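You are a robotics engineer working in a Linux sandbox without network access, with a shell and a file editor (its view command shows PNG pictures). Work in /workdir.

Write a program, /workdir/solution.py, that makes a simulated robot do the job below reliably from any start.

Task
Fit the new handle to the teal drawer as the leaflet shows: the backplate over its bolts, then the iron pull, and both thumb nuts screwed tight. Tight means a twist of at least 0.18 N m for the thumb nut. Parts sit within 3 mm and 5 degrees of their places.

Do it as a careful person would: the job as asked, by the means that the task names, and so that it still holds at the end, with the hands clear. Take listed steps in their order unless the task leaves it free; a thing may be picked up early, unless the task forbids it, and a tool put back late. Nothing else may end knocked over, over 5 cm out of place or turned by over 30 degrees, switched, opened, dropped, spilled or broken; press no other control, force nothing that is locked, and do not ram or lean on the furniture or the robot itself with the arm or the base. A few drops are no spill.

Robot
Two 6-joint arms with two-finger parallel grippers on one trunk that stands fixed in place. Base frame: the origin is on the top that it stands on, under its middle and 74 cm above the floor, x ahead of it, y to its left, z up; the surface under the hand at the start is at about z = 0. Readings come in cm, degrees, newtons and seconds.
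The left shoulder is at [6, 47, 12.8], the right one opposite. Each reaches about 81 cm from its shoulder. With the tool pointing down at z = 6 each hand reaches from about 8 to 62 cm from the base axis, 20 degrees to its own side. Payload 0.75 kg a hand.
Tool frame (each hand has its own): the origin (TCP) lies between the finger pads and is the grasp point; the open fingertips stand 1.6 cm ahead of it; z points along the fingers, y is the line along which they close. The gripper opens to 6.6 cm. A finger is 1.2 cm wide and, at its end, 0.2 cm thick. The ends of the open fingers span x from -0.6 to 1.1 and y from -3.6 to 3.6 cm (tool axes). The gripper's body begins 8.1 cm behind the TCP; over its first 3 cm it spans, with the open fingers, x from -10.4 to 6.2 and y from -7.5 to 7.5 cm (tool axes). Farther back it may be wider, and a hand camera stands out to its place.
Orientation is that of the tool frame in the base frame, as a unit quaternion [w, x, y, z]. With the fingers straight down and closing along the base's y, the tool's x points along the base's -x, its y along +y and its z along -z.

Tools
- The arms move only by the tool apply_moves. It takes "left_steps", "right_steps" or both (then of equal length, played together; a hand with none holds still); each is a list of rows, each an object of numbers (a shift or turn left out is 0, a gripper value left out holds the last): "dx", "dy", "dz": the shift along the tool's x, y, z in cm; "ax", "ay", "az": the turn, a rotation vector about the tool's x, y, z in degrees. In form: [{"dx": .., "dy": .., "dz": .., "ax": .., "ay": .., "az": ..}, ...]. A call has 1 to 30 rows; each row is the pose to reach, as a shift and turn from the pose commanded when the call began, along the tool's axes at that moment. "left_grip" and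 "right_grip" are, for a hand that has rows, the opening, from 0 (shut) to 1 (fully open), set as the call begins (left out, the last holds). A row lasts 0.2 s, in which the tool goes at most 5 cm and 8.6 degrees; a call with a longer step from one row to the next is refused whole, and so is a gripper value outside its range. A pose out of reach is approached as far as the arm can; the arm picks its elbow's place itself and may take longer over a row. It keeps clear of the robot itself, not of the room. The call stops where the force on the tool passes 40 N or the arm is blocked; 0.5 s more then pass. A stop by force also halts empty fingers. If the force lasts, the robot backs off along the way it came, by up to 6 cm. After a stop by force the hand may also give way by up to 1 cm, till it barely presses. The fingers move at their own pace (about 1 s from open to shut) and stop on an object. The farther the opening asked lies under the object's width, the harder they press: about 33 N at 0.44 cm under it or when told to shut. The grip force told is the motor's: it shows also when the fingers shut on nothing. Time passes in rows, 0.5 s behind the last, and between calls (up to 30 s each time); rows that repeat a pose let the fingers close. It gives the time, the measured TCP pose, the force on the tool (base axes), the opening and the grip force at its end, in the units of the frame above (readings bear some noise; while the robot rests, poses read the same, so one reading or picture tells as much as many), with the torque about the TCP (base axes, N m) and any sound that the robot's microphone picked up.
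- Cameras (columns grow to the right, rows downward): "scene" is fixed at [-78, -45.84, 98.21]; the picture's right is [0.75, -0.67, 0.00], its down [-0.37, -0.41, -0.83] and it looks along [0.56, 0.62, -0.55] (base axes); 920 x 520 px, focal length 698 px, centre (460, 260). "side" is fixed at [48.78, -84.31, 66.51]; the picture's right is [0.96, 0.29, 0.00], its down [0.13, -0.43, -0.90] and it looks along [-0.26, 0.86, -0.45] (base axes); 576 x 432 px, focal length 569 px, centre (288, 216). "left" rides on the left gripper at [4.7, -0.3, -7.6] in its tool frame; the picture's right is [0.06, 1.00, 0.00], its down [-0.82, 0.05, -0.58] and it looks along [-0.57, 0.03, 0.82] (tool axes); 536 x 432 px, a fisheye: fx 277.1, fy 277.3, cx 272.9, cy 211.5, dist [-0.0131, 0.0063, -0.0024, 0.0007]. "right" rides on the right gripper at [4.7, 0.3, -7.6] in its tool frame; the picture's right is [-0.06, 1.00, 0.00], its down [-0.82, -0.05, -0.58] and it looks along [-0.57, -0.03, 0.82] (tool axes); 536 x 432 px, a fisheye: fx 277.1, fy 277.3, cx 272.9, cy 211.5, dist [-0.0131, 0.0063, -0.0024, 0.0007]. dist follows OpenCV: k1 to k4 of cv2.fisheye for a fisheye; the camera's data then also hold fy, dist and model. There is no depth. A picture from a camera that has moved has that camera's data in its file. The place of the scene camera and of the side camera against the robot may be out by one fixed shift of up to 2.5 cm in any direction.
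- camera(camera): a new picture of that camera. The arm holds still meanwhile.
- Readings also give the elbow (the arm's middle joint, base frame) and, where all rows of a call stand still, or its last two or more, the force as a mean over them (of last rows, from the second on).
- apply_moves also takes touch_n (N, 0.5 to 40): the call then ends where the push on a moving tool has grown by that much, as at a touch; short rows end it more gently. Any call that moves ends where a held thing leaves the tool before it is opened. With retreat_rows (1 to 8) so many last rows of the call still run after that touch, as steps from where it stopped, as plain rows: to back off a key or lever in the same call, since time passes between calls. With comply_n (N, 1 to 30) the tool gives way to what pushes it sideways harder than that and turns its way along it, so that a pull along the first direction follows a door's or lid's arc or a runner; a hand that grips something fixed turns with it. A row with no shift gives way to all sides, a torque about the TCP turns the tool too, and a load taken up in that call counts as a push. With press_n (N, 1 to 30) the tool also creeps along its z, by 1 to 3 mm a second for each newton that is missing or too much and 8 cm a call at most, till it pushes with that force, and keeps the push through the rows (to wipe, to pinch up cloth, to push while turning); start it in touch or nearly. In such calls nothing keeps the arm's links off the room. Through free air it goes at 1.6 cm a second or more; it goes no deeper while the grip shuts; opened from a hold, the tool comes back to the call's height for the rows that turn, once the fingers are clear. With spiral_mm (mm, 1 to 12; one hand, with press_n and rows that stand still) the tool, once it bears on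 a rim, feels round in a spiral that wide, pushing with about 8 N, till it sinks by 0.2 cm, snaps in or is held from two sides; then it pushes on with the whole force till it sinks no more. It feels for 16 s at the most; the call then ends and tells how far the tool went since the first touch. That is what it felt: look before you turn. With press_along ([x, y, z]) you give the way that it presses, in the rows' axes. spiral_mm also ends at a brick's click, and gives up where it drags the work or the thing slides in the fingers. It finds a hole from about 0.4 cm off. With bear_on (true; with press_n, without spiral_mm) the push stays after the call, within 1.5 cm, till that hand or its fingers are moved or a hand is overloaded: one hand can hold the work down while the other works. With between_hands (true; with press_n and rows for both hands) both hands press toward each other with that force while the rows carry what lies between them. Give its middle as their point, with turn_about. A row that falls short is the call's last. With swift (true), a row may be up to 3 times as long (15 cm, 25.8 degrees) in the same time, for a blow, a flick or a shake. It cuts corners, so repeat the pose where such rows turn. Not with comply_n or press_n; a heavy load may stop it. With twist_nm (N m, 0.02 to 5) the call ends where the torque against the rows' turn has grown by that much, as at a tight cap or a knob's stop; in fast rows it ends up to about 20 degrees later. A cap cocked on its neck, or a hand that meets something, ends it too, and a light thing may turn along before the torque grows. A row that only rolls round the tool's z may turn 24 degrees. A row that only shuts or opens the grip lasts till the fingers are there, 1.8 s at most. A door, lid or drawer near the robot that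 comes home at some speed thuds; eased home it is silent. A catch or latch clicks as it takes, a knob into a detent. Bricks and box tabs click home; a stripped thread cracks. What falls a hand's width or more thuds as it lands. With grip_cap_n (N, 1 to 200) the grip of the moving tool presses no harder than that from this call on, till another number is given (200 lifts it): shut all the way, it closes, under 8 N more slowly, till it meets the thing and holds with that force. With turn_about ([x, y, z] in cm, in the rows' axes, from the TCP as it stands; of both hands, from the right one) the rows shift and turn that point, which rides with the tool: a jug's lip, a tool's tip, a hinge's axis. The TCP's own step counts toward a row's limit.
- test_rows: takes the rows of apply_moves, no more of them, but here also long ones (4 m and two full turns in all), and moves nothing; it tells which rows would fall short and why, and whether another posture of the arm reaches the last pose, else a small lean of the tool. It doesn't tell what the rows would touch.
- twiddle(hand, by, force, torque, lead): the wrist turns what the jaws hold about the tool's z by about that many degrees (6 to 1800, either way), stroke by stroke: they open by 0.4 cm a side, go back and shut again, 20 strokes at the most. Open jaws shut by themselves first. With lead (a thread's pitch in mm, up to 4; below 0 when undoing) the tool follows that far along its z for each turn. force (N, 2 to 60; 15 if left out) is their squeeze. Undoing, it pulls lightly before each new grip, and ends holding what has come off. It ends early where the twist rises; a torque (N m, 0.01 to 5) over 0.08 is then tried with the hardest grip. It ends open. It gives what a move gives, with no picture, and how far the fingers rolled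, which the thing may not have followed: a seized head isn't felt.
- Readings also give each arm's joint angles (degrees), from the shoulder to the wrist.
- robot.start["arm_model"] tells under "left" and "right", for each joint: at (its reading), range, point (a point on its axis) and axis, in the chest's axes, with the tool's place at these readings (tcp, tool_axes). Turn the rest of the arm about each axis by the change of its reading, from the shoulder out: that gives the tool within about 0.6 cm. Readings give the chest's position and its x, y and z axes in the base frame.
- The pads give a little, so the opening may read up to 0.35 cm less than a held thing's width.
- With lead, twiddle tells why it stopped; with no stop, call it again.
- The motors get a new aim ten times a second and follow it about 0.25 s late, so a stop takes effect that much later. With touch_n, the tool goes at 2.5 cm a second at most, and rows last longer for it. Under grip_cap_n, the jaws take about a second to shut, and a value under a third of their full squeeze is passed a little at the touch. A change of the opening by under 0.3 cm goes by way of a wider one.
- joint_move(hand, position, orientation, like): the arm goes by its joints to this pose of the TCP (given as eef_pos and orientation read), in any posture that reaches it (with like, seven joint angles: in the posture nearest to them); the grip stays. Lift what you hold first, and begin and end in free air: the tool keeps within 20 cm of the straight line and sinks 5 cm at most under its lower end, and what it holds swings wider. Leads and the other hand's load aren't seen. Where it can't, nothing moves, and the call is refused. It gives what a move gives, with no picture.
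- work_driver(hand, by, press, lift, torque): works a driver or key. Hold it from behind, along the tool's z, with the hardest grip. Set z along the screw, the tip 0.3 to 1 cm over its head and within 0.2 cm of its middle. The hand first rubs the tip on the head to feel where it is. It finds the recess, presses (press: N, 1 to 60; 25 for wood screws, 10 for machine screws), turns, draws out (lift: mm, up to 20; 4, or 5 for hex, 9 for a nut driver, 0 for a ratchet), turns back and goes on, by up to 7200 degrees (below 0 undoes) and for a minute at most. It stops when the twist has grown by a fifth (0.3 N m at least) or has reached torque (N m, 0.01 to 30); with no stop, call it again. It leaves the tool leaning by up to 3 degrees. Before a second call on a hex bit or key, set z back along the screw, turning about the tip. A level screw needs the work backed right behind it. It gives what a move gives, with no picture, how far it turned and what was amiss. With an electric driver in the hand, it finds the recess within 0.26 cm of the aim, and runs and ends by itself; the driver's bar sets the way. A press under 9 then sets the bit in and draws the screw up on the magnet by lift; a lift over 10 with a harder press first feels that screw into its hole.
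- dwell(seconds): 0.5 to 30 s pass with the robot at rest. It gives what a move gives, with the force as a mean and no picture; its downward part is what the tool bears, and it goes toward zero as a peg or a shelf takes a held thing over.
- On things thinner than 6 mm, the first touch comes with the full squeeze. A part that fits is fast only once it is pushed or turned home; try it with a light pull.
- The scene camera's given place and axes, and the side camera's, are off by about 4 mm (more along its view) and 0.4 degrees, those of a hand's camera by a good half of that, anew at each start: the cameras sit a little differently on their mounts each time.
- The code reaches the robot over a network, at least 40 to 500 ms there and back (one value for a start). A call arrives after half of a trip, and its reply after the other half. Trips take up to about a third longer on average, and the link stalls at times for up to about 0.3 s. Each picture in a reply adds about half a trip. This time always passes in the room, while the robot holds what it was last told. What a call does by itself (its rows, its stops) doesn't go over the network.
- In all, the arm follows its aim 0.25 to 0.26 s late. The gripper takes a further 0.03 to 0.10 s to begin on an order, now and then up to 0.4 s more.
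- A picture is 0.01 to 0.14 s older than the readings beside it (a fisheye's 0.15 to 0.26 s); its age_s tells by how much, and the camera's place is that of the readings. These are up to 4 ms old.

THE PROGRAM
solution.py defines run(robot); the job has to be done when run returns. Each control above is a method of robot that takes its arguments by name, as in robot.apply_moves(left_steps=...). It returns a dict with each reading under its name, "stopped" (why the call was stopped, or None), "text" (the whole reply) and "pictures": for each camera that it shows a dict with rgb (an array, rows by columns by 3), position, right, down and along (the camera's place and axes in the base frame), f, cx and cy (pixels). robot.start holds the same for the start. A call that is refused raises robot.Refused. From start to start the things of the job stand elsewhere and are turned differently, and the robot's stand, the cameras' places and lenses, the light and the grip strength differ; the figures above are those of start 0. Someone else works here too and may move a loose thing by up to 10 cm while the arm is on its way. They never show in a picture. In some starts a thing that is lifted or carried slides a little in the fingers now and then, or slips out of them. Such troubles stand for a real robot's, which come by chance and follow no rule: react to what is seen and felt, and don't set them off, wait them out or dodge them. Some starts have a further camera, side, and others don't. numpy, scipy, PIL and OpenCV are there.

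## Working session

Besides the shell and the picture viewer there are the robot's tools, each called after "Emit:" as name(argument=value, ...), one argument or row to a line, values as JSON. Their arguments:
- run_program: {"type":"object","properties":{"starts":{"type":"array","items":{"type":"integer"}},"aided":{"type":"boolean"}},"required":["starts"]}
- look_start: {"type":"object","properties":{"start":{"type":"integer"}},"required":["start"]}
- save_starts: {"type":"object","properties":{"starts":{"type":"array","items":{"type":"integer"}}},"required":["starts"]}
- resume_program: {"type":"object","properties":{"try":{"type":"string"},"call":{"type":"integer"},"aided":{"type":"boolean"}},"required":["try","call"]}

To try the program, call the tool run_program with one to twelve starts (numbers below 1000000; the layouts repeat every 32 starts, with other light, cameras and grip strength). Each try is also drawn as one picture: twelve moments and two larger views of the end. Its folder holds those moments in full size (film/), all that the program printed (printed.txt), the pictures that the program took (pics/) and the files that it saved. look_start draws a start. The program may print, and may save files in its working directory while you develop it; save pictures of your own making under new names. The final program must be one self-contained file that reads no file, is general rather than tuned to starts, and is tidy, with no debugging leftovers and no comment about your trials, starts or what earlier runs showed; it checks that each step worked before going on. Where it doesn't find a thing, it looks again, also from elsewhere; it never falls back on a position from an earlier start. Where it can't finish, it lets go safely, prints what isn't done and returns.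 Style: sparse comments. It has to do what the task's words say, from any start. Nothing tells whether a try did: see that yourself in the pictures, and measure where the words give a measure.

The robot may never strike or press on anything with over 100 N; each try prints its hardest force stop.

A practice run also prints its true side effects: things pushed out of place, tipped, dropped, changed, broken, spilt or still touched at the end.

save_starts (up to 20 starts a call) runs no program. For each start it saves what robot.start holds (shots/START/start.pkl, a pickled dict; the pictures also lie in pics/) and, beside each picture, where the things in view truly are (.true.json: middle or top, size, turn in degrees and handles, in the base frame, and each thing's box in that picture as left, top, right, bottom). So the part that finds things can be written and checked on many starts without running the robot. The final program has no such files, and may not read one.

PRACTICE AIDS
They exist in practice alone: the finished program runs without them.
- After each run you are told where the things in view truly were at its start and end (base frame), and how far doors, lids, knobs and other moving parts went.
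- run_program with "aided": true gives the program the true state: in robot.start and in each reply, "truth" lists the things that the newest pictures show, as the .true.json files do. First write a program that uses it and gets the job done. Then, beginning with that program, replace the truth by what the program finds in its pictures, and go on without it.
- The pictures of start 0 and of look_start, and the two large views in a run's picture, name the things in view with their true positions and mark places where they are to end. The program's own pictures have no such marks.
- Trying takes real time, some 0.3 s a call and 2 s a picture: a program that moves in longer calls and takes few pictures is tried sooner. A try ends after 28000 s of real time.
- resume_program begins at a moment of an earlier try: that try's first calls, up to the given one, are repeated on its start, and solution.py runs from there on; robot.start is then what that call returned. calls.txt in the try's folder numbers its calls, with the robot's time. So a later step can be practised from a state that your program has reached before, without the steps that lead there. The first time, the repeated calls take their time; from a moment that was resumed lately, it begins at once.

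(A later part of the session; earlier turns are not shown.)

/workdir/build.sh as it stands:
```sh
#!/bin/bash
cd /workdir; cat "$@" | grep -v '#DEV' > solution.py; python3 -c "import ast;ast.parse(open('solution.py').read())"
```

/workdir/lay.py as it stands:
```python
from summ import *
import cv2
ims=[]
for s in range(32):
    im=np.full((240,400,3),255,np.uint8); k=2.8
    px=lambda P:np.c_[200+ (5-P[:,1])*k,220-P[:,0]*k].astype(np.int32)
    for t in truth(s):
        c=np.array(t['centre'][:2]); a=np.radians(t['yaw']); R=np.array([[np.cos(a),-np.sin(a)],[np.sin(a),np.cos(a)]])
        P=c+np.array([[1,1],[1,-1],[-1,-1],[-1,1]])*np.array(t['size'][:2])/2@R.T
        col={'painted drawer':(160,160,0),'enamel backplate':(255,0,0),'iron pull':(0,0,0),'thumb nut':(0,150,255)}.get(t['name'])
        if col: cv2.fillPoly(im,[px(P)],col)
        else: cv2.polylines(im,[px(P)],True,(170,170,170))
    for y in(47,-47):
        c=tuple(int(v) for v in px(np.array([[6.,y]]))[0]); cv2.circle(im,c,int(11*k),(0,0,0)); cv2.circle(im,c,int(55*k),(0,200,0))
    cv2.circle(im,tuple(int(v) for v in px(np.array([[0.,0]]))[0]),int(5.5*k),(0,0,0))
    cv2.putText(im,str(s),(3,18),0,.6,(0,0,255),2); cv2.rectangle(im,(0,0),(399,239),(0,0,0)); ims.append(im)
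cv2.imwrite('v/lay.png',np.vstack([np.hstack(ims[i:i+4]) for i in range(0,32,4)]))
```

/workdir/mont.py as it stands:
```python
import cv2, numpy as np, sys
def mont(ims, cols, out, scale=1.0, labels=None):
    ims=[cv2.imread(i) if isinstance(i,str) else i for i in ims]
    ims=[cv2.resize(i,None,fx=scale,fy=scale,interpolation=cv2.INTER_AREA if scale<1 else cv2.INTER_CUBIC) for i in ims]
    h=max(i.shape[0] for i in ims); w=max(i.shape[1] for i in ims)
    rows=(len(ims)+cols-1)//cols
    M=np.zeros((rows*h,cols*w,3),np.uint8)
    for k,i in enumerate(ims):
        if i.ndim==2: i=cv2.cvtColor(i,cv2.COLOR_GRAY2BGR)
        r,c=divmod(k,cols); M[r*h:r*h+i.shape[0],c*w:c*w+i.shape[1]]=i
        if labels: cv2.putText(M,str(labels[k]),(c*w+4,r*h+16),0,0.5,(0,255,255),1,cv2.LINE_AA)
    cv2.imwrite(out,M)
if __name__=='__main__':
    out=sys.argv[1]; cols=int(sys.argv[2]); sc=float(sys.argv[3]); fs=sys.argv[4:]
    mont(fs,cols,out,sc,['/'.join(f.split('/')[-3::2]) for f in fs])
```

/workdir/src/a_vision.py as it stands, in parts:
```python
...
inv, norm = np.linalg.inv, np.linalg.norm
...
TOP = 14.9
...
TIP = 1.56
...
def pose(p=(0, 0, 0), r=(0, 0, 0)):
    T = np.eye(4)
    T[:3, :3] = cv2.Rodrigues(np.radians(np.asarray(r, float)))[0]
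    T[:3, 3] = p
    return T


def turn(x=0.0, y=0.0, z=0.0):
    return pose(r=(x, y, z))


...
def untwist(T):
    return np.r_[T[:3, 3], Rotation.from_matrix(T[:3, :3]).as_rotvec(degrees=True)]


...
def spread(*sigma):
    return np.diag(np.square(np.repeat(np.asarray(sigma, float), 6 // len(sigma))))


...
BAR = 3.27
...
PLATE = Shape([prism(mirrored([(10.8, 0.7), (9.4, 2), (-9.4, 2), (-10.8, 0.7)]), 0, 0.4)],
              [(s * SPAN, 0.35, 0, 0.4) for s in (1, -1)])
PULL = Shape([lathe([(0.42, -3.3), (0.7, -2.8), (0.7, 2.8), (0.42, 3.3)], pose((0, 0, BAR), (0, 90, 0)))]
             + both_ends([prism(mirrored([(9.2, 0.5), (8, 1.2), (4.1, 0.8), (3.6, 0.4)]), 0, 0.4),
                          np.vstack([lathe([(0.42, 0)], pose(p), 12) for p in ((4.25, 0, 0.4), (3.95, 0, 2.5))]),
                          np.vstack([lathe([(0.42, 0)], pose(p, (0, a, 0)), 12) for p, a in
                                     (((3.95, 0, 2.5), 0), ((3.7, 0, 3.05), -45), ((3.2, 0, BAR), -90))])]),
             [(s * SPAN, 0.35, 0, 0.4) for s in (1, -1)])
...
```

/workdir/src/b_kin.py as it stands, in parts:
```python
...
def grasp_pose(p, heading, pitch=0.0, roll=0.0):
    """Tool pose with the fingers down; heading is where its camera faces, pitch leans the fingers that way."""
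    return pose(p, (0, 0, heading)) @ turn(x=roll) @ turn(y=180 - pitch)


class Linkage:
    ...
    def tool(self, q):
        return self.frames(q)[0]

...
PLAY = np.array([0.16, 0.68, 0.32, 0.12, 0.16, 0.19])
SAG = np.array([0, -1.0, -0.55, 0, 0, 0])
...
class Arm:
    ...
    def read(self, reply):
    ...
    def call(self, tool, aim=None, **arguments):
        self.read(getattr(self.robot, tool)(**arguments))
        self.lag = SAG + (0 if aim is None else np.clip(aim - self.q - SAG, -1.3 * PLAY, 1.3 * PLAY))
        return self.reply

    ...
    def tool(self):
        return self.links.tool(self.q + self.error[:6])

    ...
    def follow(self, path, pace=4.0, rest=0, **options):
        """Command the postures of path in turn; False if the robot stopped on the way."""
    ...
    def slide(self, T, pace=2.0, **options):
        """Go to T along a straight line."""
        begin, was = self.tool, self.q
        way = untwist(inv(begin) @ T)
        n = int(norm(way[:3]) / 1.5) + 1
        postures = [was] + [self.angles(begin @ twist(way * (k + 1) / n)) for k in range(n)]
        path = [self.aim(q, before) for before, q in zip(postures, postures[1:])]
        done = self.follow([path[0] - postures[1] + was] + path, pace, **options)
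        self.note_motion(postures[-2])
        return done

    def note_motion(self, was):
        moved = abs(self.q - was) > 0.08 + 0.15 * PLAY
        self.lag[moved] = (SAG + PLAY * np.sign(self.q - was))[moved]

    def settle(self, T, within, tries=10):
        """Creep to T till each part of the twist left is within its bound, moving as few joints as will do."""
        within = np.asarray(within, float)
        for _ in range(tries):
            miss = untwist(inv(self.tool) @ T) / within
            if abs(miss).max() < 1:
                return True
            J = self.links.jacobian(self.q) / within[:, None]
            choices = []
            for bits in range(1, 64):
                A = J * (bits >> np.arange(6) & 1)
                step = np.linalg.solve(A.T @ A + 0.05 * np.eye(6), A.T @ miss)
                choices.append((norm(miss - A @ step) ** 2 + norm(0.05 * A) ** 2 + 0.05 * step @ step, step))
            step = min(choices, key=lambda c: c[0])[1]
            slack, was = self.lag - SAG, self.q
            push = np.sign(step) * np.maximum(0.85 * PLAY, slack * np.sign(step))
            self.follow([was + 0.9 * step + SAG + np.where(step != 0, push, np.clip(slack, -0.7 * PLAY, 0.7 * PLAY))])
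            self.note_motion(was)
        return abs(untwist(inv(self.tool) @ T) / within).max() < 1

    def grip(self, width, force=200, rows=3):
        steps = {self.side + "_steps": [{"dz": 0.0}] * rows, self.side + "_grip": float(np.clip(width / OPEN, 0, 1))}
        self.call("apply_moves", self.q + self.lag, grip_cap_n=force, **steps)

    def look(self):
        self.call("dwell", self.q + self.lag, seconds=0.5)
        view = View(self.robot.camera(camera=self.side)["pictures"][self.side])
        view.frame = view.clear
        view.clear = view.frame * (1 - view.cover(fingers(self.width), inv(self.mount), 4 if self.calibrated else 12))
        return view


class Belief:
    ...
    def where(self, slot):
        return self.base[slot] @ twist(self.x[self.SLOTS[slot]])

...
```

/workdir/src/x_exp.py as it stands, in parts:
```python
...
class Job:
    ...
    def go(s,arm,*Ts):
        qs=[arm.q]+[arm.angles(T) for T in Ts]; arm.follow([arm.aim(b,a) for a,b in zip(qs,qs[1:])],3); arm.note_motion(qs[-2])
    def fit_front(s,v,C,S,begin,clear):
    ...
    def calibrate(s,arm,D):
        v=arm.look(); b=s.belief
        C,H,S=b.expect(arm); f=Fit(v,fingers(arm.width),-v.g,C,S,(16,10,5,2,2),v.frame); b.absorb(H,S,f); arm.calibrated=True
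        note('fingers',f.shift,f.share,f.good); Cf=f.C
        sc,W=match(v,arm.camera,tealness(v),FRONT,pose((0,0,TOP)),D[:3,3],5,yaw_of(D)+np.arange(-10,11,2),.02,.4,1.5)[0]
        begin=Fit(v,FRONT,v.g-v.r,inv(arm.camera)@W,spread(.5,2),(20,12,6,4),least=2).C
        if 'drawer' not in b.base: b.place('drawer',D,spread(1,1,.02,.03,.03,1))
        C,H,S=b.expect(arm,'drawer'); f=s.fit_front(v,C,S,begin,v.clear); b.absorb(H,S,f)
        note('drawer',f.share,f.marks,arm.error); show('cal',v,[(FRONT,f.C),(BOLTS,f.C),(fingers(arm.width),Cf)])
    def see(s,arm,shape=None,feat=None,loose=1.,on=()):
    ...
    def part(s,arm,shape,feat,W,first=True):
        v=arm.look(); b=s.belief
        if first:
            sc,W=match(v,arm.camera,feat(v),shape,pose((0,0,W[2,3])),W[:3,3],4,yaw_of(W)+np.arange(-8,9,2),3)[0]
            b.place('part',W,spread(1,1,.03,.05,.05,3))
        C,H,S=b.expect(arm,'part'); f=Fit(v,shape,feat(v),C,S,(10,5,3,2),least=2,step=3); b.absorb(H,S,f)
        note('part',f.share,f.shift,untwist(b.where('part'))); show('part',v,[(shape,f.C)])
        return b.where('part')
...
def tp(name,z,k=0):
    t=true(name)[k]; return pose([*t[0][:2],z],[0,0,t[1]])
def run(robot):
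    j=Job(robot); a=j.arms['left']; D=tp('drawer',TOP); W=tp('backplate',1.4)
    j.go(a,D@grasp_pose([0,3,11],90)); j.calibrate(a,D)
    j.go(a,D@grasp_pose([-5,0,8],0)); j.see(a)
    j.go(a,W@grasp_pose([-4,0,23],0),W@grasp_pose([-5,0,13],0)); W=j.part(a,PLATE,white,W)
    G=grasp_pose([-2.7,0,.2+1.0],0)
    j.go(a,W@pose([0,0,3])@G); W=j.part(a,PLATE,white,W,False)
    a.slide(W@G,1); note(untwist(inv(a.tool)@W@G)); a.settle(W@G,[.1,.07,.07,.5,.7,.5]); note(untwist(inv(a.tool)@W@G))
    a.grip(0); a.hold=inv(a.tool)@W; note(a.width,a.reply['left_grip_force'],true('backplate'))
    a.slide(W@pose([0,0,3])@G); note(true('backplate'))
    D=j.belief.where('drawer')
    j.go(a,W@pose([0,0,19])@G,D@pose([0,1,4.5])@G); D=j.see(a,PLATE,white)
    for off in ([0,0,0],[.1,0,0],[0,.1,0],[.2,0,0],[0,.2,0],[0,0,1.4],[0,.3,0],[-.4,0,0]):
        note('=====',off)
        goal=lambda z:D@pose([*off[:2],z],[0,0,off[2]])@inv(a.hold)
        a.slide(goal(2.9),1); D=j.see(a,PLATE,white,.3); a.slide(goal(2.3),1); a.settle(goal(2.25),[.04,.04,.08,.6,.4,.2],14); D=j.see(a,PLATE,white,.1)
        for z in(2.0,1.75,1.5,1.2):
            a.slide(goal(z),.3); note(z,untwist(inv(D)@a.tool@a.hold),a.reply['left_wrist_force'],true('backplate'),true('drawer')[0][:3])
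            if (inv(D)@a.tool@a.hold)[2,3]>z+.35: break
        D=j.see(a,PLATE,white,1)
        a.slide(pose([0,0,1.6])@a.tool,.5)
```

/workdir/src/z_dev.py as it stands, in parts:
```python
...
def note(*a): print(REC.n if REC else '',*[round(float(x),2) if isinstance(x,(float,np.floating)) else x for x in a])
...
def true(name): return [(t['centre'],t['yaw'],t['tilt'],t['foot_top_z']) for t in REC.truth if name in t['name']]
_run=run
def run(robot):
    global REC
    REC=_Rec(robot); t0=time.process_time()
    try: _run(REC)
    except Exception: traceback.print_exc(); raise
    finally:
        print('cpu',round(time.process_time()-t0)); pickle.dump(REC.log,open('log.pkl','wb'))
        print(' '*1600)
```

View /workdir/v/a.png

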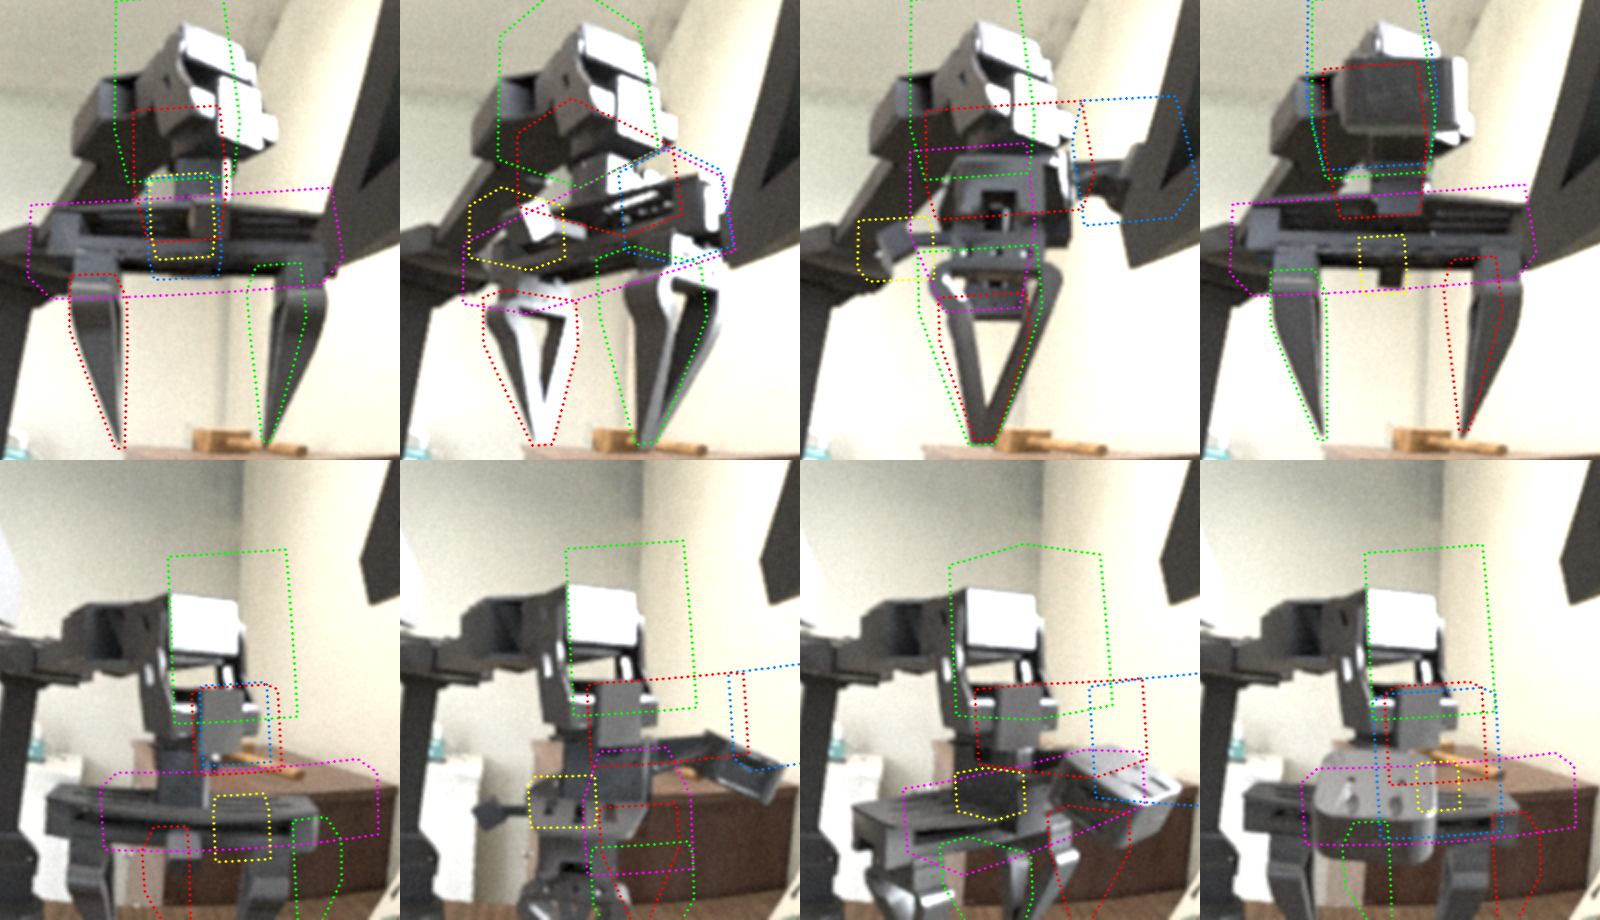

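```bash
cd /workdir
python3 - <<'E'
import re
s=open('/workdir/src/b_kin.py').read()
s=s.replace("""        self.lag = SAG + (0 if aim is None else np.clip(aim - self.q - SAG, -1.3 * PLAY, 1.3 * PLAY))
""","""        self.lag = np.zeros(6) if aim is None or self.reply["stopped"] else aim - self.q
""")
s=s.replace("""            self.follow([was + 0.9 * step + SAG + np.where(step != 0, push, np.clip(slack, -0.7 * PLAY, 0.7 * PLAY))])
            self.note_motion(was)
""","""            if not self.follow([was + 0.9 * step + SAG + np.where(step != 0, push, np.clip(slack, -0.7 * PLAY, 0.7 * PLAY))]):
                return False
""")
s=s.replace("        self.note_motion(postures[-2])\n","")
open('/workdir/src/b_kin.py','w').write(s)
s=open('/workdir/src/x_exp.py').read()
s=s.replace("; arm.note_motion(qs[-2])","; note('lag',arm.lag,np.sign(qs[-1]-qs[-2]))")
i=s.index("    for off in")
s=s[:i]+'''    for off in ([0,0,0],[.1,0,0],[0,.1,0],[.2,0,0],[0,.2,0],[0,0,1.4],[0,.3,0],[-.4,0,0]):
        note('=====',off)
        goal=lambda z:D@pose([*off[:2],z],[0,0,off[2]])@inv(a.hold)
        a.slide(goal(2.9),1); D=j.see(a,PLATE,white,.3); a.slide(goal(2.3),1); a.settle(goal(2.25),[.04,.04,.12,.6,.4,.2],14); D=j.see(a,PLATE,white,.1)
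        for k in range(6):
            a.follow([a.q+a.lag+[0,.5,0,0,0,0]]); X=untwist(inv(D)@a.tool@a.hold); note(k,X,a.lag[1],a.reply['left_wrist_force'],true('backplate')[0][::2])
            if X[2]<1.3: break
        D=j.see(a,PLATE,white,1)
        a.slide(pose([0,0,1.6])@a.tool,.5)
'''
open('/workdir/src/x_exp.py','w').write(s)
E
./build.sh src/a_vision.py src/b_kin.py src/x_exp.py src/z_dev.py
```

```text
(no output)
```

Emit:
run_program(
  starts=[15],
  aided=true,
)

```text
start 15: the program ran to its end; ended at 287 s after 206 calls; force stops 0; side effects: dp plate is still touched; picture: runs/010_start15/film.png
truly, at the start (base frame, cm): painted drawer middle [24.6, 5.4, 8.5], turned -174.0 degrees; enamel backplate middle [34.0, 34.0, 1.6], turned 7.0 degrees; iron pull middle [40.9, 52.9, 2.0], turned 32.0 degrees; thumb nut middle [24.9, -7.3, 0.8], turned -9.0 degrees; thumb nut middle [38.1, 22.5, 0.8], turned -81.0 degrees; wooden rest middle [34.0, 34.0, 0.7], turned -83.0 degrees; padded ottoman lid middle [34.5, -55.0, 2.5], turned -90.0 degrees; covered button middle [31.7, -27.3, 2.1], turned 90.0 degrees; covered button middle [26.1, -27.3, 2.1], turned 90.0 degrees; covered button middle [37.3, -27.3, 2.1], turned 90.0 degrees; leaflet middle [59.7, 20.8, 13.3], turned -83.0 degrees; button block middle [34.5, -24.5, 1.1], turned -90.0 degrees; covered button middle [31.7, -21.7, 2.1], turned 90.0 degrees; covered button middle [26.1, -21.7, 2.1], turned 90.0 degrees; covered button middle [37.3, -21.7, 2.1], turned 90.0 degrees; leaflet middle [61.9, -55.0, 13.3], turned -90.0 degrees
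truly, at the end (base frame, cm): painted drawer middle [24.6, 5.4, 8.5], turned -174.0 degrees; enamel backplate middle [25.0, 5.3, 18.0], turned -174.0 degrees; iron pull middle [40.9, 52.9, 2.0], turned 32.0 degrees; thumb nut middle [24.9, -7.3, 0.8], turned -9.0 degrees; thumb nut middle [38.1, 22.5, 0.8], turned -81.0 degrees; padded ottoman lid middle [34.5, -55.0, 2.5], turned -90.0 degrees; covered button middle [26.1, -21.7, 2.1], turned 90.0 degrees; covered button middle [31.7, -21.7, 2.1], turned 90.0 degrees; covered button middle [37.3, -21.7, 2.1], turned 90.0 degrees; wooden rest middle [34.0, 34.0, 0.7], turned -83.0 degrees; covered button middle [42.9, -21.7, 2.1], turned 90.0 degrees; button block middle [34.5, -24.5, 1.1], turned -90.0 degrees; covered button middle [31.7, -27.3, 2.1], turned 90.0 degrees; covered button middle [26.1, -27.3, 2.1], turned 90.0 degrees; leaflet middle [59.7, 20.8, 13.3], turned -83.0 degrees; covered button middle [37.3, -27.3, 2.1], turned 90.0 degrees
0.4   0.09  2.3  -0.36 -0.36  0.15]
197  held [ 2.66 -0.02 -1.57  0.41  7.72 -0.21] 1.0 -0.13
197  drawer 1.0 1 [ 0.    0.02 -0.01  0.01  0.03 -0.02] part [-0.38  0.05  2.32  0.15  0.03  0.18]
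198 0 [-0.42  0.08  2.31  0.22  0.17  0.17] -0.91 [3.0, -2.9, 3.2] ([25.0, 5.3, 17.5], 0)
199 1 [-0.4   0.09  2.14  0.19  0.15  0.18] -0.42 [0.6, -0.7, 2.7] ([25.0, 5.3, 17.3], 0)
200 2 [-0.38  0.05  1.93 -0.24 -0.07  0.18] -0.23 [-5.8, 10.2, 2.1] ([25.0, 5.4, 17.1], 1)
201 3 [-0.38  0.06  1.92 -0.37 -0.12  0.15] 0.14 [-5.1, 9.4, 6.9] ([25.0, 5.3, 17.1], 1)
202 4 [-0.37  0.08  1.92 -0.35 -0.3   0.17] 0.55 [-4.0, 7.7, 13.1] ([25.0, 5.3, 17.1], 1)
203 5 [-0.38  0.09  1.93 -0.58 -0.41  0.13] 0.78 [-5.9, 11.7, 13.9] ([25.0, 5.3, 17.1], 1)
205  held [ 2.66 -0.02 -1.59  0.29  8.04 -0.2 ] 0.99 -0.11
205  drawer 0.99 2 [-0.01 -0.   -0.    0.01  0.01 -0.02] part [-0.4   0.11  1.92 -0.71 -0.08  0.16]
cpu 4
```

```bash
cd /workdir && cat runs/010*/printed.txt | head -120 | cut -c1-200
```

```text
1 lag [-0.26  0.27 -2.52  0.48  0.81 -0.02] [-1.  1. -1.  1.  1.  1.]
3 fingers [-0.06 -0.24  0.1   0.05  0.08  0.01] 0.98 91
3 drawer 0.99 15 [-1.    0.29  0.18  2.96 -1.07  0.91  0.23  0.   -0.1  -0.08  0.05  0.02]
4 lag [-0.04 -2.38 -0.04  0.15 -0.23  0.25] [ 1. -1.  1. -1. -1.  1.]
6  drawer 1.0 12 [-0.01 -0.01 -0.05  0.06  0.41 -0.21] part 
8 lag [-0.42 -0.48 -0.3  -0.   -0.09 -0.25] [-1.  1.  1.  1. -1. -1.]
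10 part 0.98 [-0.04 -0.   -0.11  0.01  0.2  -0.16] [34.38 34.19  1.39 -0.    0.    6.8 ]
11 lag [-0.08 -0.65 -0.13  0.12 -0.36 -0.55] [ 1.  1.  1. -1. -1.  1.]
13 part 0.98 [-0.09 -0.03 -0.04  0.05  0.03 -0.17] [34.41 34.14  1.39 -0.    0.01  6.7 ]
14 [-0.01 -0.03 -0.02  0.04 -0.46  0.07]
14 [-0.01 -0.03 -0.02  0.04 -0.46  0.07]
15 3.91 32.9 [([34.0, 34.0, 1.6], 7.0, 0, [1.4, 1.8])]
16 [([34.0, 34.0, 4.5], 7.0, 4, [3.6, 5.3])]
18 lag [-0.49 -0.37 -1.68  0.51  0.42 -0.07] [-1.  1. -1.  1.  1.  1.]
20  held [ 2.67 -0.01 -1.6   0.42  7.17 -0.19] 1.0 -0.19
20  drawer 1.0 1 [ 0.    0.04  0.04 -0.02  0.12 -0.1 ] part [-0.07  0.79  3.64  0.09  6.4  -0.09]
20 ===== [0, 0, 0]
23  held [ 2.67 -0.01 -1.6   0.43  7.23 -0.17] 1.0 -0.11
23  drawer 1.0 2 [ 0.01  0.01  0.02  0.02  0.06 -0.1 ] part [-0.11  0.04  2.51 -0.33 -0.56  0.28]
40  held [ 2.67 -0.01 -1.6   0.43  7.28 -0.17] 1.0 0.0
40  drawer 1.0 2 [-0.01  0.01  0.02  0.04  0.04 -0.06] part [-0.02 -0.01  2.22  0.2  -0.24  0.08]
41 0 [-0.02 -0.03  2.26  0.21 -0.15  0.06] -1.67 [3.1, -5.3, -0.6] ([24.6, 5.4, 17.4], 0)
42 1 [ 0.02 -0.11  2.28  0.02 -0.24  0.02] -1.14 [-4.0, 6.7, -3.7] ([24.6, 5.5, 17.4], 0)
43 2 [-0.03 -0.08  2.22  0.04 -0.15 -0.05] -0.71 [-2.4, 4.6, -0.6] ([24.6, 5.5, 17.4], 0)
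44 3 [-0.06  0.02  2.04  0.07 -0.15 -0.16] -0.44 [0.8, -0.3, 2.2] ([24.7, 5.4, 17.2], 0)
45 4 [-0.07 -0.03  1.46 -0.86 -0.57 -0.16] -0.71 [-1.5, -0.5, 2.4] ([24.7, 5.4, 16.6], 1)
46 5 [-0.07  0.09  1.02 -1.17 -0.68 -0.08] -0.75 [-3.1, 4.9, -3.1] ([24.7, 5.3, 16.2], 2)
48  held [ 2.65 -0.01 -1.61  0.18  7.35 -0.15] 0.96 0.01
48  drawer 0.99 3 [ 0.02  0.01  0.01  0.07  0.03 -0.08] part [-0.1   0.08  0.88 -1.68 -0.61 -0.11]
49 ===== [0.1, 0, 0]
52  held [ 2.67 -0.01 -1.59  0.17  7.33 -0.16] 1.0 -0.04
52  drawer 1.0 2 [-0.   -0.01  0.01 -0.01  0.03 -0.02] part [-0.01  0.07  2.28 -0.55 -0.53  0.16]
58  held [ 2.67 -0.01 -1.59  0.17  7.37 -0.16] 1.0 -0.1
58  drawer 1.0 1 [ 0.   -0.   -0.   -0.02  0.03 -0.  ] part [ 0.09  0.03  2.39  0.32 -0.36 -0.16]
59 0 [ 0.07  0.1   2.27  0.52 -0.28 -0.21] -0.99 [-1.6, 1.8, -0.6] ([24.5, 5.3, 17.4], 0)
60 1 [ 0.05  0.11  2.17  0.41 -0.31 -0.2 ] -0.62 [0.4, 1.0, 1.3] ([24.5, 5.3, 17.3], 0)
61 2 [ 0.08  0.1   1.81 -0.12 -0.68 -0.1 ] -0.59 [-0.9, 0.3, 2.2] ([24.5, 5.3, 17.0], 1)
62 3 [-0.    0.11  1.49 -0.37 -1.   -0.01] -0.48 [-3.0, 5.4, 1.2] ([24.6, 5.3, 16.7], 2)
63 4 [-0.02  0.09  0.86 -1.22 -1.32 -0.12] -0.76 [-2.2, 5.4, -0.4] ([24.6, 5.3, 16.1], 3)
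65  held [ 2.66 -0.01 -1.54  0.21  6.25 -0.18] 0.97 0.02
65  drawer 1.0 3 [ 0.01 -0.    0.01  0.03  0.03 -0.05] part [-0.05  0.09  0.89 -1.24 -2.45 -0.07]
66 ===== [0, 0.1, 0]
69  held [ 2.67 -0.01 -1.54  0.24  6.61 -0.16] 1.0 -0.1
69  drawer 1.0 1 [ 0.    0.    0.02 -0.02  0.06 -0.02] part [-0.09  0.07  2.26 -0.42 -0.38 -0.06]
86  held [ 2.68 -0.01 -1.54  0.24  6.57 -0.15] 1.0 -0.07
86  drawer 1.0 2 [ 0.   -0.    0.03 -0.    0.03 -0.04] part [ 0.09  0.09  1.93 -0.24 -0.44  0.02]
87 0 [ 0.08  0.11  1.67 -0.44 -0.84  0.05] -0.55 [-2.0, 3.9, 1.1] ([24.5, 5.3, 16.8], 1)
88 1 [ 0.05  0.1   1.21 -1.06 -1.03 -0.07] -0.63 [-0.1, 1.1, 2.1] ([24.6, 5.3, 16.4], 1)
90  held [ 2.73 -0.01 -1.6   0.06  6.69 -0.14] 0.96 0.25
90  drawer 1.0 3 [ 0.01  0.01  0.01  0.04  0.01 -0.05] part [ 0.11  0.09  1.11 -1.36 -0.94 -0.06]
91 ===== [0.2, 0, 0]
94  held [ 2.68 -0.01 -1.55  0.07  6.61 -0.14] 1.0 -0.02
94  drawer 0.99 1 [ 0.    0.    0.01 -0.02  0.04 -0.01] part [ 0.06  0.12  2.39 -0.26 -0.66  0.07]
101  held [ 2.68 -0.01 -1.55  0.09  6.68 -0.14] 1.0 -0.05
101  drawer 1.0 2 [ 0.    0.01 -0.    0.02  0.02 -0.05] part [ 0.13 -0.03  2.21  0.24  0.12  0.08]
102 0 [ 0.12 -0.02  2.21  0.22  0.12  0.29] -0.94 [-1.4, 3.0, -0.3] ([24.5, 5.4, 17.4], 0)
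103 1 [ 0.08 -0.    2.03  0.05  0.03  0.22] -0.69 [-1.7, 1.5, 0.6] ([24.5, 5.4, 17.2], 0)
104 2 [ 0.09 -0.03  1.37 -0.92 -0.33  0.17] -1.01 [-5.5, 9.1, -4.5] ([24.5, 5.4, 16.6], 1)
105 3 [ 0.06  0.02  1.21 -1.09 -0.38  0.4 ] -0.74 [-0.5, 1.5, 0.3] ([24.5, 5.4, 16.4], 1)
107  held [ 2.72 -0.01 -1.58  0.24  6.75 -0.15] 0.96 0.16
107  drawer 1.0 3 [ 0.01  0.    0.02  0.   -0.01 -0.02] part [ 0.11  0.02  1.13 -0.97 -0.31  0.38]
108 ===== [0, 0.2, 0]
111  held [ 2.68 -0.01 -1.55  0.27  6.71 -0.16] 1.0 -0.09
111  drawer 1.0 1 [ 0.   -0.01 -0.   -0.01 -0.04 -0.04] part [-0.11  0.39  2.65  0.3  -0.34 -0.1 ]
122  held [ 2.67 -0.01 -1.55  0.28  6.85 -0.15] 1.0 -0.1
122  drawer 1.0 1 [ 0.01 -0.   -0.01 -0.02 -0.01 -0.03] part [-0.02  0.16  2.26 -0.01  0.08 -0.1 ]
123 0 [-0.04  0.14  2.33 -0.04  0.15 -0.11] -0.93 [-6.5, 10.2, -4.7] ([24.6, 5.2, 17.5], 0)
124 1 [-0.06  0.21  2.09 -0.26  0.03 -0.12] -0.79 [-1.5, 4.1, -0.5] ([24.7, 5.2, 17.2], 1)
125 2 [-0.05  0.22  1.86 -0.54 -0.1  -0.11] -0.58 [-3.1, 6.9, 2.1] ([24.7, 5.2, 17.0], 1)
126 3 [-0.08  0.18  1.82 -0.83 -0.33  0.04] -0.29 [-3.7, 9.0, 3.4] ([24.7, 5.2, 17.0], 1)
127 4 [-0.11  0.19  1.81 -1.06 -0.41  0.11] -0.02 [-7.0, 12.2, 7.6] ([24.7, 5.2, 17.0], 1)
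128 5 [-0.11  0.19  1.8  -1.1  -0.42  0.1 ] 0.41 [-4.9, 8.3, 14.5] ([24.7, 5.2, 17.0], 1)
130  held [ 2.67 -0.02 -1.55  0.47  7.05 -0.16] 1.0 -0.15
130  drawer 1.0 2 [-0.    0.05  0.03  0.02 -0.   -0.01] part [-0.1   0.14  1.76 -0.94 -0.22  0.07]
131 ===== [0, 0, 1.4]
134  held [ 2.69 -0.01 -1.47  0.48  5.59 -0.18] 1.0 -0.15
134  drawer 1.0 2 [-0.01  0.   -0.   -0.    0.01 -0.  ] part [ 0.05  0.13  2.41 -0.48 -2.19  1.34]
146  held [ 2.68 -0.02 -1.47  0.47  5.52 -0.18] 1.0 -0.14
146  drawer 1.0 2 [ 0.01 -0.01  0.01 -0.03 -0.01  0.02] part [-0.03 -0.04  2.19  0.03 -0.15  1.36]
147 0 [-0.06 -0.03  2.19  0.02 -0.14  1.38] -0.98 [-2.1, 3.3, -3.3] ([24.6, 5.4, 17.4], 0)
148 1 [-0.09  0.03  1.94 -0.18 -0.15  1.36] -0.8 [-3.7, 6.7, -1.6] ([24.7, 5.4, 17.1], 1)
149 2 [-0.07  0.02  1.81 -0.29 -0.2   0.82] -0.46 [-2.9, 6.2, 1.6] ([24.7, 5.4, 17.0], 1)
150 3 [-0.12  0.02  1.18 -1.13 -0.46  0.62] -0.78 [-4.1, 7.0, -2.7] ([24.7, 5.4, 16.3], 2)
152  held [ 2.67 -0.02 -1.51  0.07  6.18 -0.23] 0.98 0.01
152  drawer 1.0 3 [-0.01 -0.01  0.    0.01  0.02  0.01] part [-0.11  0.01  1.14 -1.61  0.15  0.54]
153 ===== [0, 0.3, 0]
156  held [ 2.68 -0.02 -1.51  0.11  6.24 -0.23] 1.0 -0.12
156  drawer 1.0 1 [ 0.    0.   -0.01 -0.01 -0.01 -0.01] part [ 0.    0.32  2.33 -0.3  -0.59 -0.02]
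173  held [ 2.67 -0.02 -1.54  0.12  6.82 -0.21] 0.99 -0.09
173  drawer 0.98 1 [-0.    0.   -0.    0.01  0.05 -0.04] part [-0.02  0.42  2.16  0.53  0.22 -0.04]
174 0 [0.08 0.44 2.18 0.52 0.01 0.23] -1.26 [3.2, -3.9, 1.4] ([24.6, 4.9, 17.4], 1)
175 1 [ 0.11  0.4   2.04  0.23 -0.13  0.23] -0.92 [-3.8, 6.3, -3.0] ([24.5, 5.0, 17.2], 0)
176 2 [ 0.08  0.44  1.93  0.14 -0.17  0.24] -0.6 [-5.7, 9.2, 0.8] ([24.5, 4.9, 17.1], 0)
177 3 [ 0.08  0.49  1.94  0.15 -0.36  0.37] -0.26 [-4.6, 8.6, 5.9] ([24.6, 4.9, 17.1], 0)
178 4 [ 0.09  0.51  1.95  0.15 -0.37  0.36] 0.23 [-3.5, 5.8, 11.1] ([24.6, 4.9, 17.1], 0)
179 5 [ 0.09  0.51  1.95  0.1  -0.52  0.38] 0.63 [-5.7, 10.3, 12.8] ([24.6, 4.9, 17.1], 0)
181  held [ 2.67 -0.02 -1.55  0.38  7.18 -0.22] 1.0 -0.16
181  drawer 1.0 1 [ 0.01  0.02  0.01 -0.01 -0.03 -0.02] part [ 0.08  0.51  1.93  0.33 -0.11  0.36]
182 ===== [-0.4, 0, 0]
185  held [ 2.67 -0.02 -1.57  0.41  7.53 -0.22] 1.0 -0.13
185  drawer 1.0 1 [ 0.01  0.02  0.    0.02  0.01 -0.02] part [-0.4   0.09  2.3  -0.36 -0.36  0.15]
197  held [ 2.66 -0.02 -1.57  0.41  7.72 -0.21] 1.0 -0.13
197  drawer 1.0 1 [ 0.    0.02 -0.01  0.01  0.03 -0.02] part [-0.38  0.05  2.32  0.15  0.03  0.18]
198 0 [-0.42  0.08  2.31  0.22  0.17  0.17] -0.91 [3.0, -2.9, 3.2] ([25.0, 5.3, 17.5], 0)
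199 1 [-0.4   0.09  2.14  0.19  0.15  0.18] -0.42 [0.6, -0.7, 2.7] ([25.0, 5.3, 17.3], 0)
200 2 [-0.38  0.05  1.93 -0.24 -0.07  0.18] -0.23 [-5.8, 10.2, 2.1] ([25.0, 5.4, 17.1], 1)
201 3 [-0.38  0.06  1.92 -0.37 -0.12  0.15] 0.14 [-5.1, 9.4, 6.9] ([25.0, 5.3, 17.1], 1)
202 4 [-0.37  0.08  1.92 -0.35 -0.3   0.17] 0.55 [-4.0, 7.7, 13.1] ([25.0, 5.3, 17.1], 1)
203 5 [-0.38  0.09  1.93 -0.58 -0.41  0.13] 0.78 [-5.9, 11.7, 13.9] ([25.0, 5.3, 17.1], 1)
205  held [ 2.66 -0.02 -1.59  0.29  8.04 -0.2 ] 0.99 -0.11
205  drawer 0.99 2 [-0.01 -0.   -0.    0.01  0.01 -0.02] part [-0.4   0.11  1.92 -0.71 -0.08  0.16]
cpu 4
                                                                                                                                                                                                        
```

```bash
cd /workdir
python3 - <<'E'
s=open('/workdir/src/x_exp.py').read()
s=s.replace("spread(1,1,.02,.03,.03,1))","spread(.05,.05,.02,.03,.03,.4))").replace("; note('lag',arm.lag,np.sign(qs[-1]-qs[-2]))","")
i=s.index("def run(robot)")
s=s[:i]+'''
iron=lambda v:v.b-1.5*v.r
dark=lambda v:-v.g
def insert(j,a,shape,feat,level,on,flip=0):
    D=j.see(a,shape,feat,on=on)
    goal=lambda z:D@pose([0,0,z],[0,0,flip])@inv(a.hold)
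    for t in range(4):
        a.slide(goal(3.0),1); D=j.see(a,shape,feat,.6,on); a.settle(goal(2.6),[.06,.06,.25,.8,.5,.25],8)
        a.slide(goal(1.3),.4); X=untwist(turn(z=flip)@inv(D)@a.tool@a.hold); note('try',X,a.lag)
        if X[2]<1.6: break
    a.slide(goal(level+.35),.4); note('down',untwist(turn(z=flip)@inv(D)@a.tool@a.hold),a.lag); D=j.see(a,shape,feat,.6,on)
    a.grip(a.width+1.2); a.slide(pose([0,0,4])@a.tool,1); a.look()
def run(robot):
    j=Job(robot); a=j.arms['left']; D=tp('drawer',TOP); W=tp('backplate',1.4); P=tp('iron pull',0); N=max([tp('thumb',0,k) for k in range(len(true('thumb')))],key=lambda T:T[1,3])
    j.go(a,D@grasp_pose([0,3,11],90)); j.calibrate(a,D)
    j.go(a,D@grasp_pose([5,0,8],180)); j.see(a)
    j.go(a,W@grasp_pose([-4,0,23],0),W@grasp_pose([-5,0,13],0)); W=j.part(a,PLATE,white,W)
    G=grasp_pose([0,0,1.1],0)
    j.go(a,W@pose([0,0,3])@G); W=j.part(a,PLATE,white,W,False)
    a.slide(W@G,1); a.settle(W@G,[.15,.1,.1,.7,1,.7])
    a.grip(0); a.hold=inv(a.tool)@W; a.slide(W@pose([0,0,3])@G)
    D=j.belief.where('drawer')
    j.go(a,W@pose([0,0,19])@G,D@pose([0,1,5],[0,0,180])@G); insert(j,a,PLATE,white,0,(),180); note(true('backplate'))
    a.grip(4.5)
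    j.go(a,P@grasp_pose([-4,0,23],0),P@grasp_pose([-5,0,13],0)); W=j.part(a,PULL,iron,P)
    G=grasp_pose([0,0,BAR+.3],0)
    j.go(a,W@pose([0,0,3.5])@G); W=j.part(a,PULL,iron,W,False)
    a.slide(W@G,1); a.settle(W@G,[.15,.1,.15,.7,1,.7])
    a.grip(0); a.hold=inv(a.tool)@W; note(a.width); a.slide(W@pose([0,0,3])@G)
    j.go(a,W@pose([0,0,21])@G,D@pose([0,3.5,5],[0,0,180])@G); insert(j,a,PULL,dark,.4,[(PLATE,0)],180); note(true('iron pull'))
    a.grip(4.5); N=pose(N[:3,3])
    j.go(a,N@grasp_pose([-3,0,25],0),N@grasp_pose([-3,0,14],0)); a.look()
    j.go(a,N@grasp_pose([-4,0,6],0)); a.look()
    j.go(a,N@grasp_pose([0,0,4.5],0)); a.look()
    G=grasp_pose([0,0,TIP+.35],0)
    a.slide(N@G,1); a.settle(N@G,[.06,.1,.1,.7,.7,3]); a.look(); a.grip(0); a.hold=inv(a.tool)@N; note(a.width,untwist(turn(y=180)@a.hold)); a.look()
    a.slide(N@pose([0,0,3])@G); a.look(); D=j.belief.where('drawer'); B=lambda z:D@pose([8,0,z],[0,0,90])@inv(a.hold)
    j.go(a,N@pose([0,0,22])@G,B(6),B(3.5)); D=j.see(a,on=[(PLATE,0),(PULL,.4)]); note(true('thumb'),untwist(a.tool@a.hold))
'''
open('/workdir/src/x_exp.py','w').write(s)
E
./build.sh src/a_vision.py src/b_kin.py src/x_exp.py src/z_dev.py
```

```text
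(no output)
```

Emit:
run_program(
  starts=[15],
  aided=true,
)

```text
start 15: the program ran to its end; ended at 169 s after 95 calls; force stops 0; side effects: dp nut1 is still touched; picture: runs/011_start15/film.png
truly, at the start (base frame, cm): painted drawer middle [24.6, 5.4, 8.5], turned -174.0 degrees; enamel backplate middle [34.0, 34.0, 1.6], turned 7.0 degrees; iron pull middle [40.9, 52.9, 2.0], turned 32.0 degrees; thumb nut middle [24.9, -7.3, 0.8], turned -9.0 degrees; thumb nut middle [38.1, 22.5, 0.8], turned -81.0 degrees; wooden rest middle [34.0, 34.0, 0.7], turned -83.0 degrees; padded ottoman lid middle [34.5, -55.0, 2.5], turned -90.0 degrees; covered button middle [31.7, -27.3, 2.1], turned 90.0 degrees; covered button middle [26.1, -27.3, 2.1], turned 90.0 degrees; covered button middle [37.3, -27.3, 2.1], turned 90.0 degrees; leaflet middle [59.7, 20.8, 13.3], turned -83.0 degrees; button block middle [34.5, -24.5, 1.1], turned -90.0 degrees; covered button middle [31.7, -21.7, 2.1], turned 90.0 degrees; covered button middle [26.1, -21.7, 2.1], turned 90.0 degrees; covered button middle [37.3, -21.7, 2.1], turned 90.0 degrees; leaflet middle [61.9, -55.0, 13.3], turned -90.0 degrees
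truly, at the end (base frame, cm): painted drawer middle [24.6, 5.4, 8.5], turned -174.0 degrees; enamel backplate middle [33.9, 34.2, 1.6], turned 9.0 degrees; iron pull middle [24.6, 5.4, 17.0], turned 5.0 degrees; thumb nut middle [24.9, -7.3, 0.8], turned -9.0 degrees; thumb nut middle [16.7, 4.3, 19.3], turned -163.0 degrees; padded ottoman lid middle [34.5, -55.0, 2.5], turned -90.0 degrees; covered button middle [26.1, -21.7, 2.1], turned 90.0 degrees; covered button middle [31.7, -21.7, 2.1], turned 90.0 degrees; covered button middle [31.7, -27.3, 2.1], turned 90.0 degrees; covered button middle [26.1, -27.3, 2.1], turned 90.0 degrees; covered button middle [37.3, -27.3, 2.1], turned 90.0 degrees; covered button middle [37.3, -21.7, 2.1], turned 90.0 degrees; button block middle [34.5, -24.5, 1.1], turned -90.0 degrees; wooden rest middle [34.0, 34.0, 0.7], turned -83.0 degrees; leaflet middle [61.9, -55.0, 13.3], turned -90.0 degrees; covered button middle [42.9, -21.7, 2.1], turned 90.0 degrees
6  -0.18   0.13 179.84]
59 try [-0.07 -0.05  1.61  0.03 -0.15  0.09] [ 0.16 -1.7   0.44 -0.05 -0.77  0.07]
62  held [ 0.07  0.03 -3.42  0.53  1.35  0.05] 0.82 0.25
62  drawer 1.0 2 [ 0.01  0.   -0.    0.03 -0.03 -0.04] part [   0.01    0.08    3.01   -0.27    0.27 -179.9 ]
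65 try [-0.01 -0.02  1.35 -0.15 -0.35 -0.05] [ 0.3  -1.44 -0.42 -0.41  0.1   0.28]
66 down [ 0.01 -0.02  0.88 -0.2  -0.38 -0.16] [ 0.3  -0.12 -0.35 -0.42  0.03  0.14]
68  held [ 0.05  0.08 -3.41  1.4   2.32  0.11] 0.82 0.23
68  drawer 1.0 2 [ 0.    0.01  0.03  0.03  0.01 -0.06] part [  0.02  -0.05   0.81  -1.01   1.17 179.93]
72 [([24.6, 5.4, 17.0], 5.0, 0, [15.0, 19.0])]
87 2.48 [ 0.13  0.01 -1.82  0.07 -0.1  -0.1 ]
95  drawer 0.99 3 [-0.02 -0.03  0.04 -0.15  0.   -0.01] part 
95 [([24.9, -7.3, 0.8], -9.0, 0, [0.0, 1.6]), ([16.7, 4.3, 19.3], -163.0, 2, [18.5, 20.2])] [ 16.67   4.45  18.89  -0.12  -0.93 -84.43]
cpu 2
```

```bash
cd /workdir && cat runs/011*/printed.txt | head -16 | cut -c1-200; ls runs/011*/pics | grep png | tr '\n' ' '; ls runs/011*/ | grep jpg | tr '\n' ' '
```

```text
3 fingers [-0.06 -0.24  0.1   0.05  0.08  0.01] 0.97 90
3 drawer 0.99 15 [-1.7   0.29  0.18  2.98 -1.12  0.31  0.23  0.01 -0.1  -0.08  0.05  0.02]
6  drawer 1.0 9 [-0.04  0.02  0.04  0.24  0.08 -0.27] part 
9 part 0.98 [-0.14 -0.04 -0.08 -0.02  0.13 -0.45] [34.19 33.93  1.39 -0.    0.01  6.6 ]
12 part 0.99 [-0.09 -0.06 -0.06  0.03  0.12 -0.14] [34.17 33.86  1.38 -0.    0.02  6.5 ]
18   ! apply_moves stopped in row 1 (left hand): the held thing left the tool; the commanded pose is now the measured one stopped in row 1 (left hand): the held thing left the tool; the commanded pose
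20  held [ 0.06 -0.03 -1.04  0.02 -2.66 -0.1 ] 0.24 -0.22
20  drawer 0.0 0 [0. 0. 0. 0. 0. 0.] part [ -12.59  -27.31  -10.26   -4.38    0.14 -179.11]
25  held [ 0.   -0.08 -1.05 -0.09 -0.79 -0.28] 0.12 0.0
25  drawer 1.0 0 [-0.    0.06  0.02  0.07 -0.02 -0.07] part [  0.08   0.02   3.19  -1.76  -0.56 179.98]
31 try [ 0.09 -0.06  1.57 -0.11 -0.55  0.01] [ 0.28 -0.45  0.17 -0.61 -0.36  0.36]
32 down [ 0.11 -0.03  0.56 -0.19 -0.67 -0.09] [ 0.29 -0.13 -0.13 -0.7  -0.07  0.29]
34  held [-0.04 -0.09 -1.07 -0.12 -0.15 -0.42] 0.03 -0.15
34  drawer 1.0 1 [ 0.02  0.04  0.02  0.02  0.08 -0.09] part [ -0.09   0.03   0.54  -0.06  -0.46 179.82]
38 [([33.9, 34.2, 1.6], 9.0, 0, [1.4, 1.8])]
43 part 0.87 [-0.04 -0.02 -0.   -0.    0.05 -0.05] [41.14 52.62 -0.   -0.    0.   31.95]
000_left.png 000_right.png 000_scene.png 000_side.png 004_left.png 008_left.png 012_left.png 015_left.png 025_left.png 032_left.png 043_left.png 048_left.png 055_left.png 058_left.png 069_left.png 073_left.png 079_left.png 086_left.png 091_left.png 096_left.png 099_left.png 103_left.png 107_left.png 111_left.png 114_left.png 118_left.png d003_001_cal.jpg d006_002_see.jpg d009_003_part.jpg d012_004_part.jpg d020_005_see.jpg d025_006_see.jpg d034_007_see.jpg d043_008_part.jpg d046_009_part.jpg d054_010_see.jpg d057_011_see.jpg d062_012_see.jpg d068_013_see.jpg d095_014_see.jpg 
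```

```bash
cd /workdir && python3 -c "
import pickle
L=pickle.load(open('runs/011_start15/log.pkl','rb'))
for i in range(12,20):
    n,kw,r=L[i]
    if n!='camera': print(i,n,len(kw.get('left_steps',[])),r['t'],r['left_eef_pos'],r['left_gripper_width'],r['left_grip_force'],r['left_wrist_force'],[(t['centre'],t['yaw'],t['tilt']) for t in r['truth'] if 'backplate' in t['name']])
print(L[18][2]['text'][-400:])
"; R=runs/011_start15; python3 mont.py v/a.png 4 0.8 $R/pics/{069,086,091,096,099,103,107,118}_left.png
```

```text
13 apply_moves 5 25.6 [33.99, 34.18, 2.52] 6.6 0.0 [1.6, -0.7, 3.2] [([34.0, 34.0, 1.6], 7.0, 0)]
14 apply_moves 1 27.0 [33.86, 34.21, 2.48] 6.6 0.1 [3.2, -1.6, -4.7] [([34.0, 34.0, 1.6], 7.0, 0)]
15 apply_moves 1 28.4 [33.92, 34.15, 2.71] 6.6 0.1 [4.7, -2.1, -2.4] [([34.0, 34.0, 1.6], 7.0, 0)]
16 apply_moves 3 30.4 [33.96, 34.11, 2.74] 3.91 32.8 [2.5, -1.3, 0.8] [([34.0, 34.0, 1.6], 7.0, 0)]
17 apply_moves 3 32.0 [33.84, 34.16, 5.63] 4.0 0.0 [0.4, -0.2, -6.3] [([33.9, 34.1, 1.8], 9.0, 2)]
18 apply_moves 18 33.2 [34.0, 34.07, 5.93] 0.0 25.7 [2.8, -1.3, 2.3] [([33.9, 34.2, 1.6], 9.0, 0)]
19 dwell 0 34.8 [33.98, 34.08, 5.9] 0.0 26.2 [1.5, -1.0, 1.8] [([33.9, 34.2, 1.6], 9.0, 0)]
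ipper_width: 6.6
right_grip_force: 0.1
right_joint angles: [0.0, -19.1, 0.0, 90.8, 0.1, 108.9, 0.2]
right_elbow: [1.81, -46.99, 43.09]
left joints allow a turn about the tool's z of: [200.0, -140.0]
chest position: [0.0, 0.02, 12.79]
chest axes: [[1.0, 0.0, 0.0], [0.0, 1.0, 0.0], [0.0, 0.0, 1.0]]
stopped in row 1 (left hand): the held thing left the tool; the commanded pose is now the measured one
```

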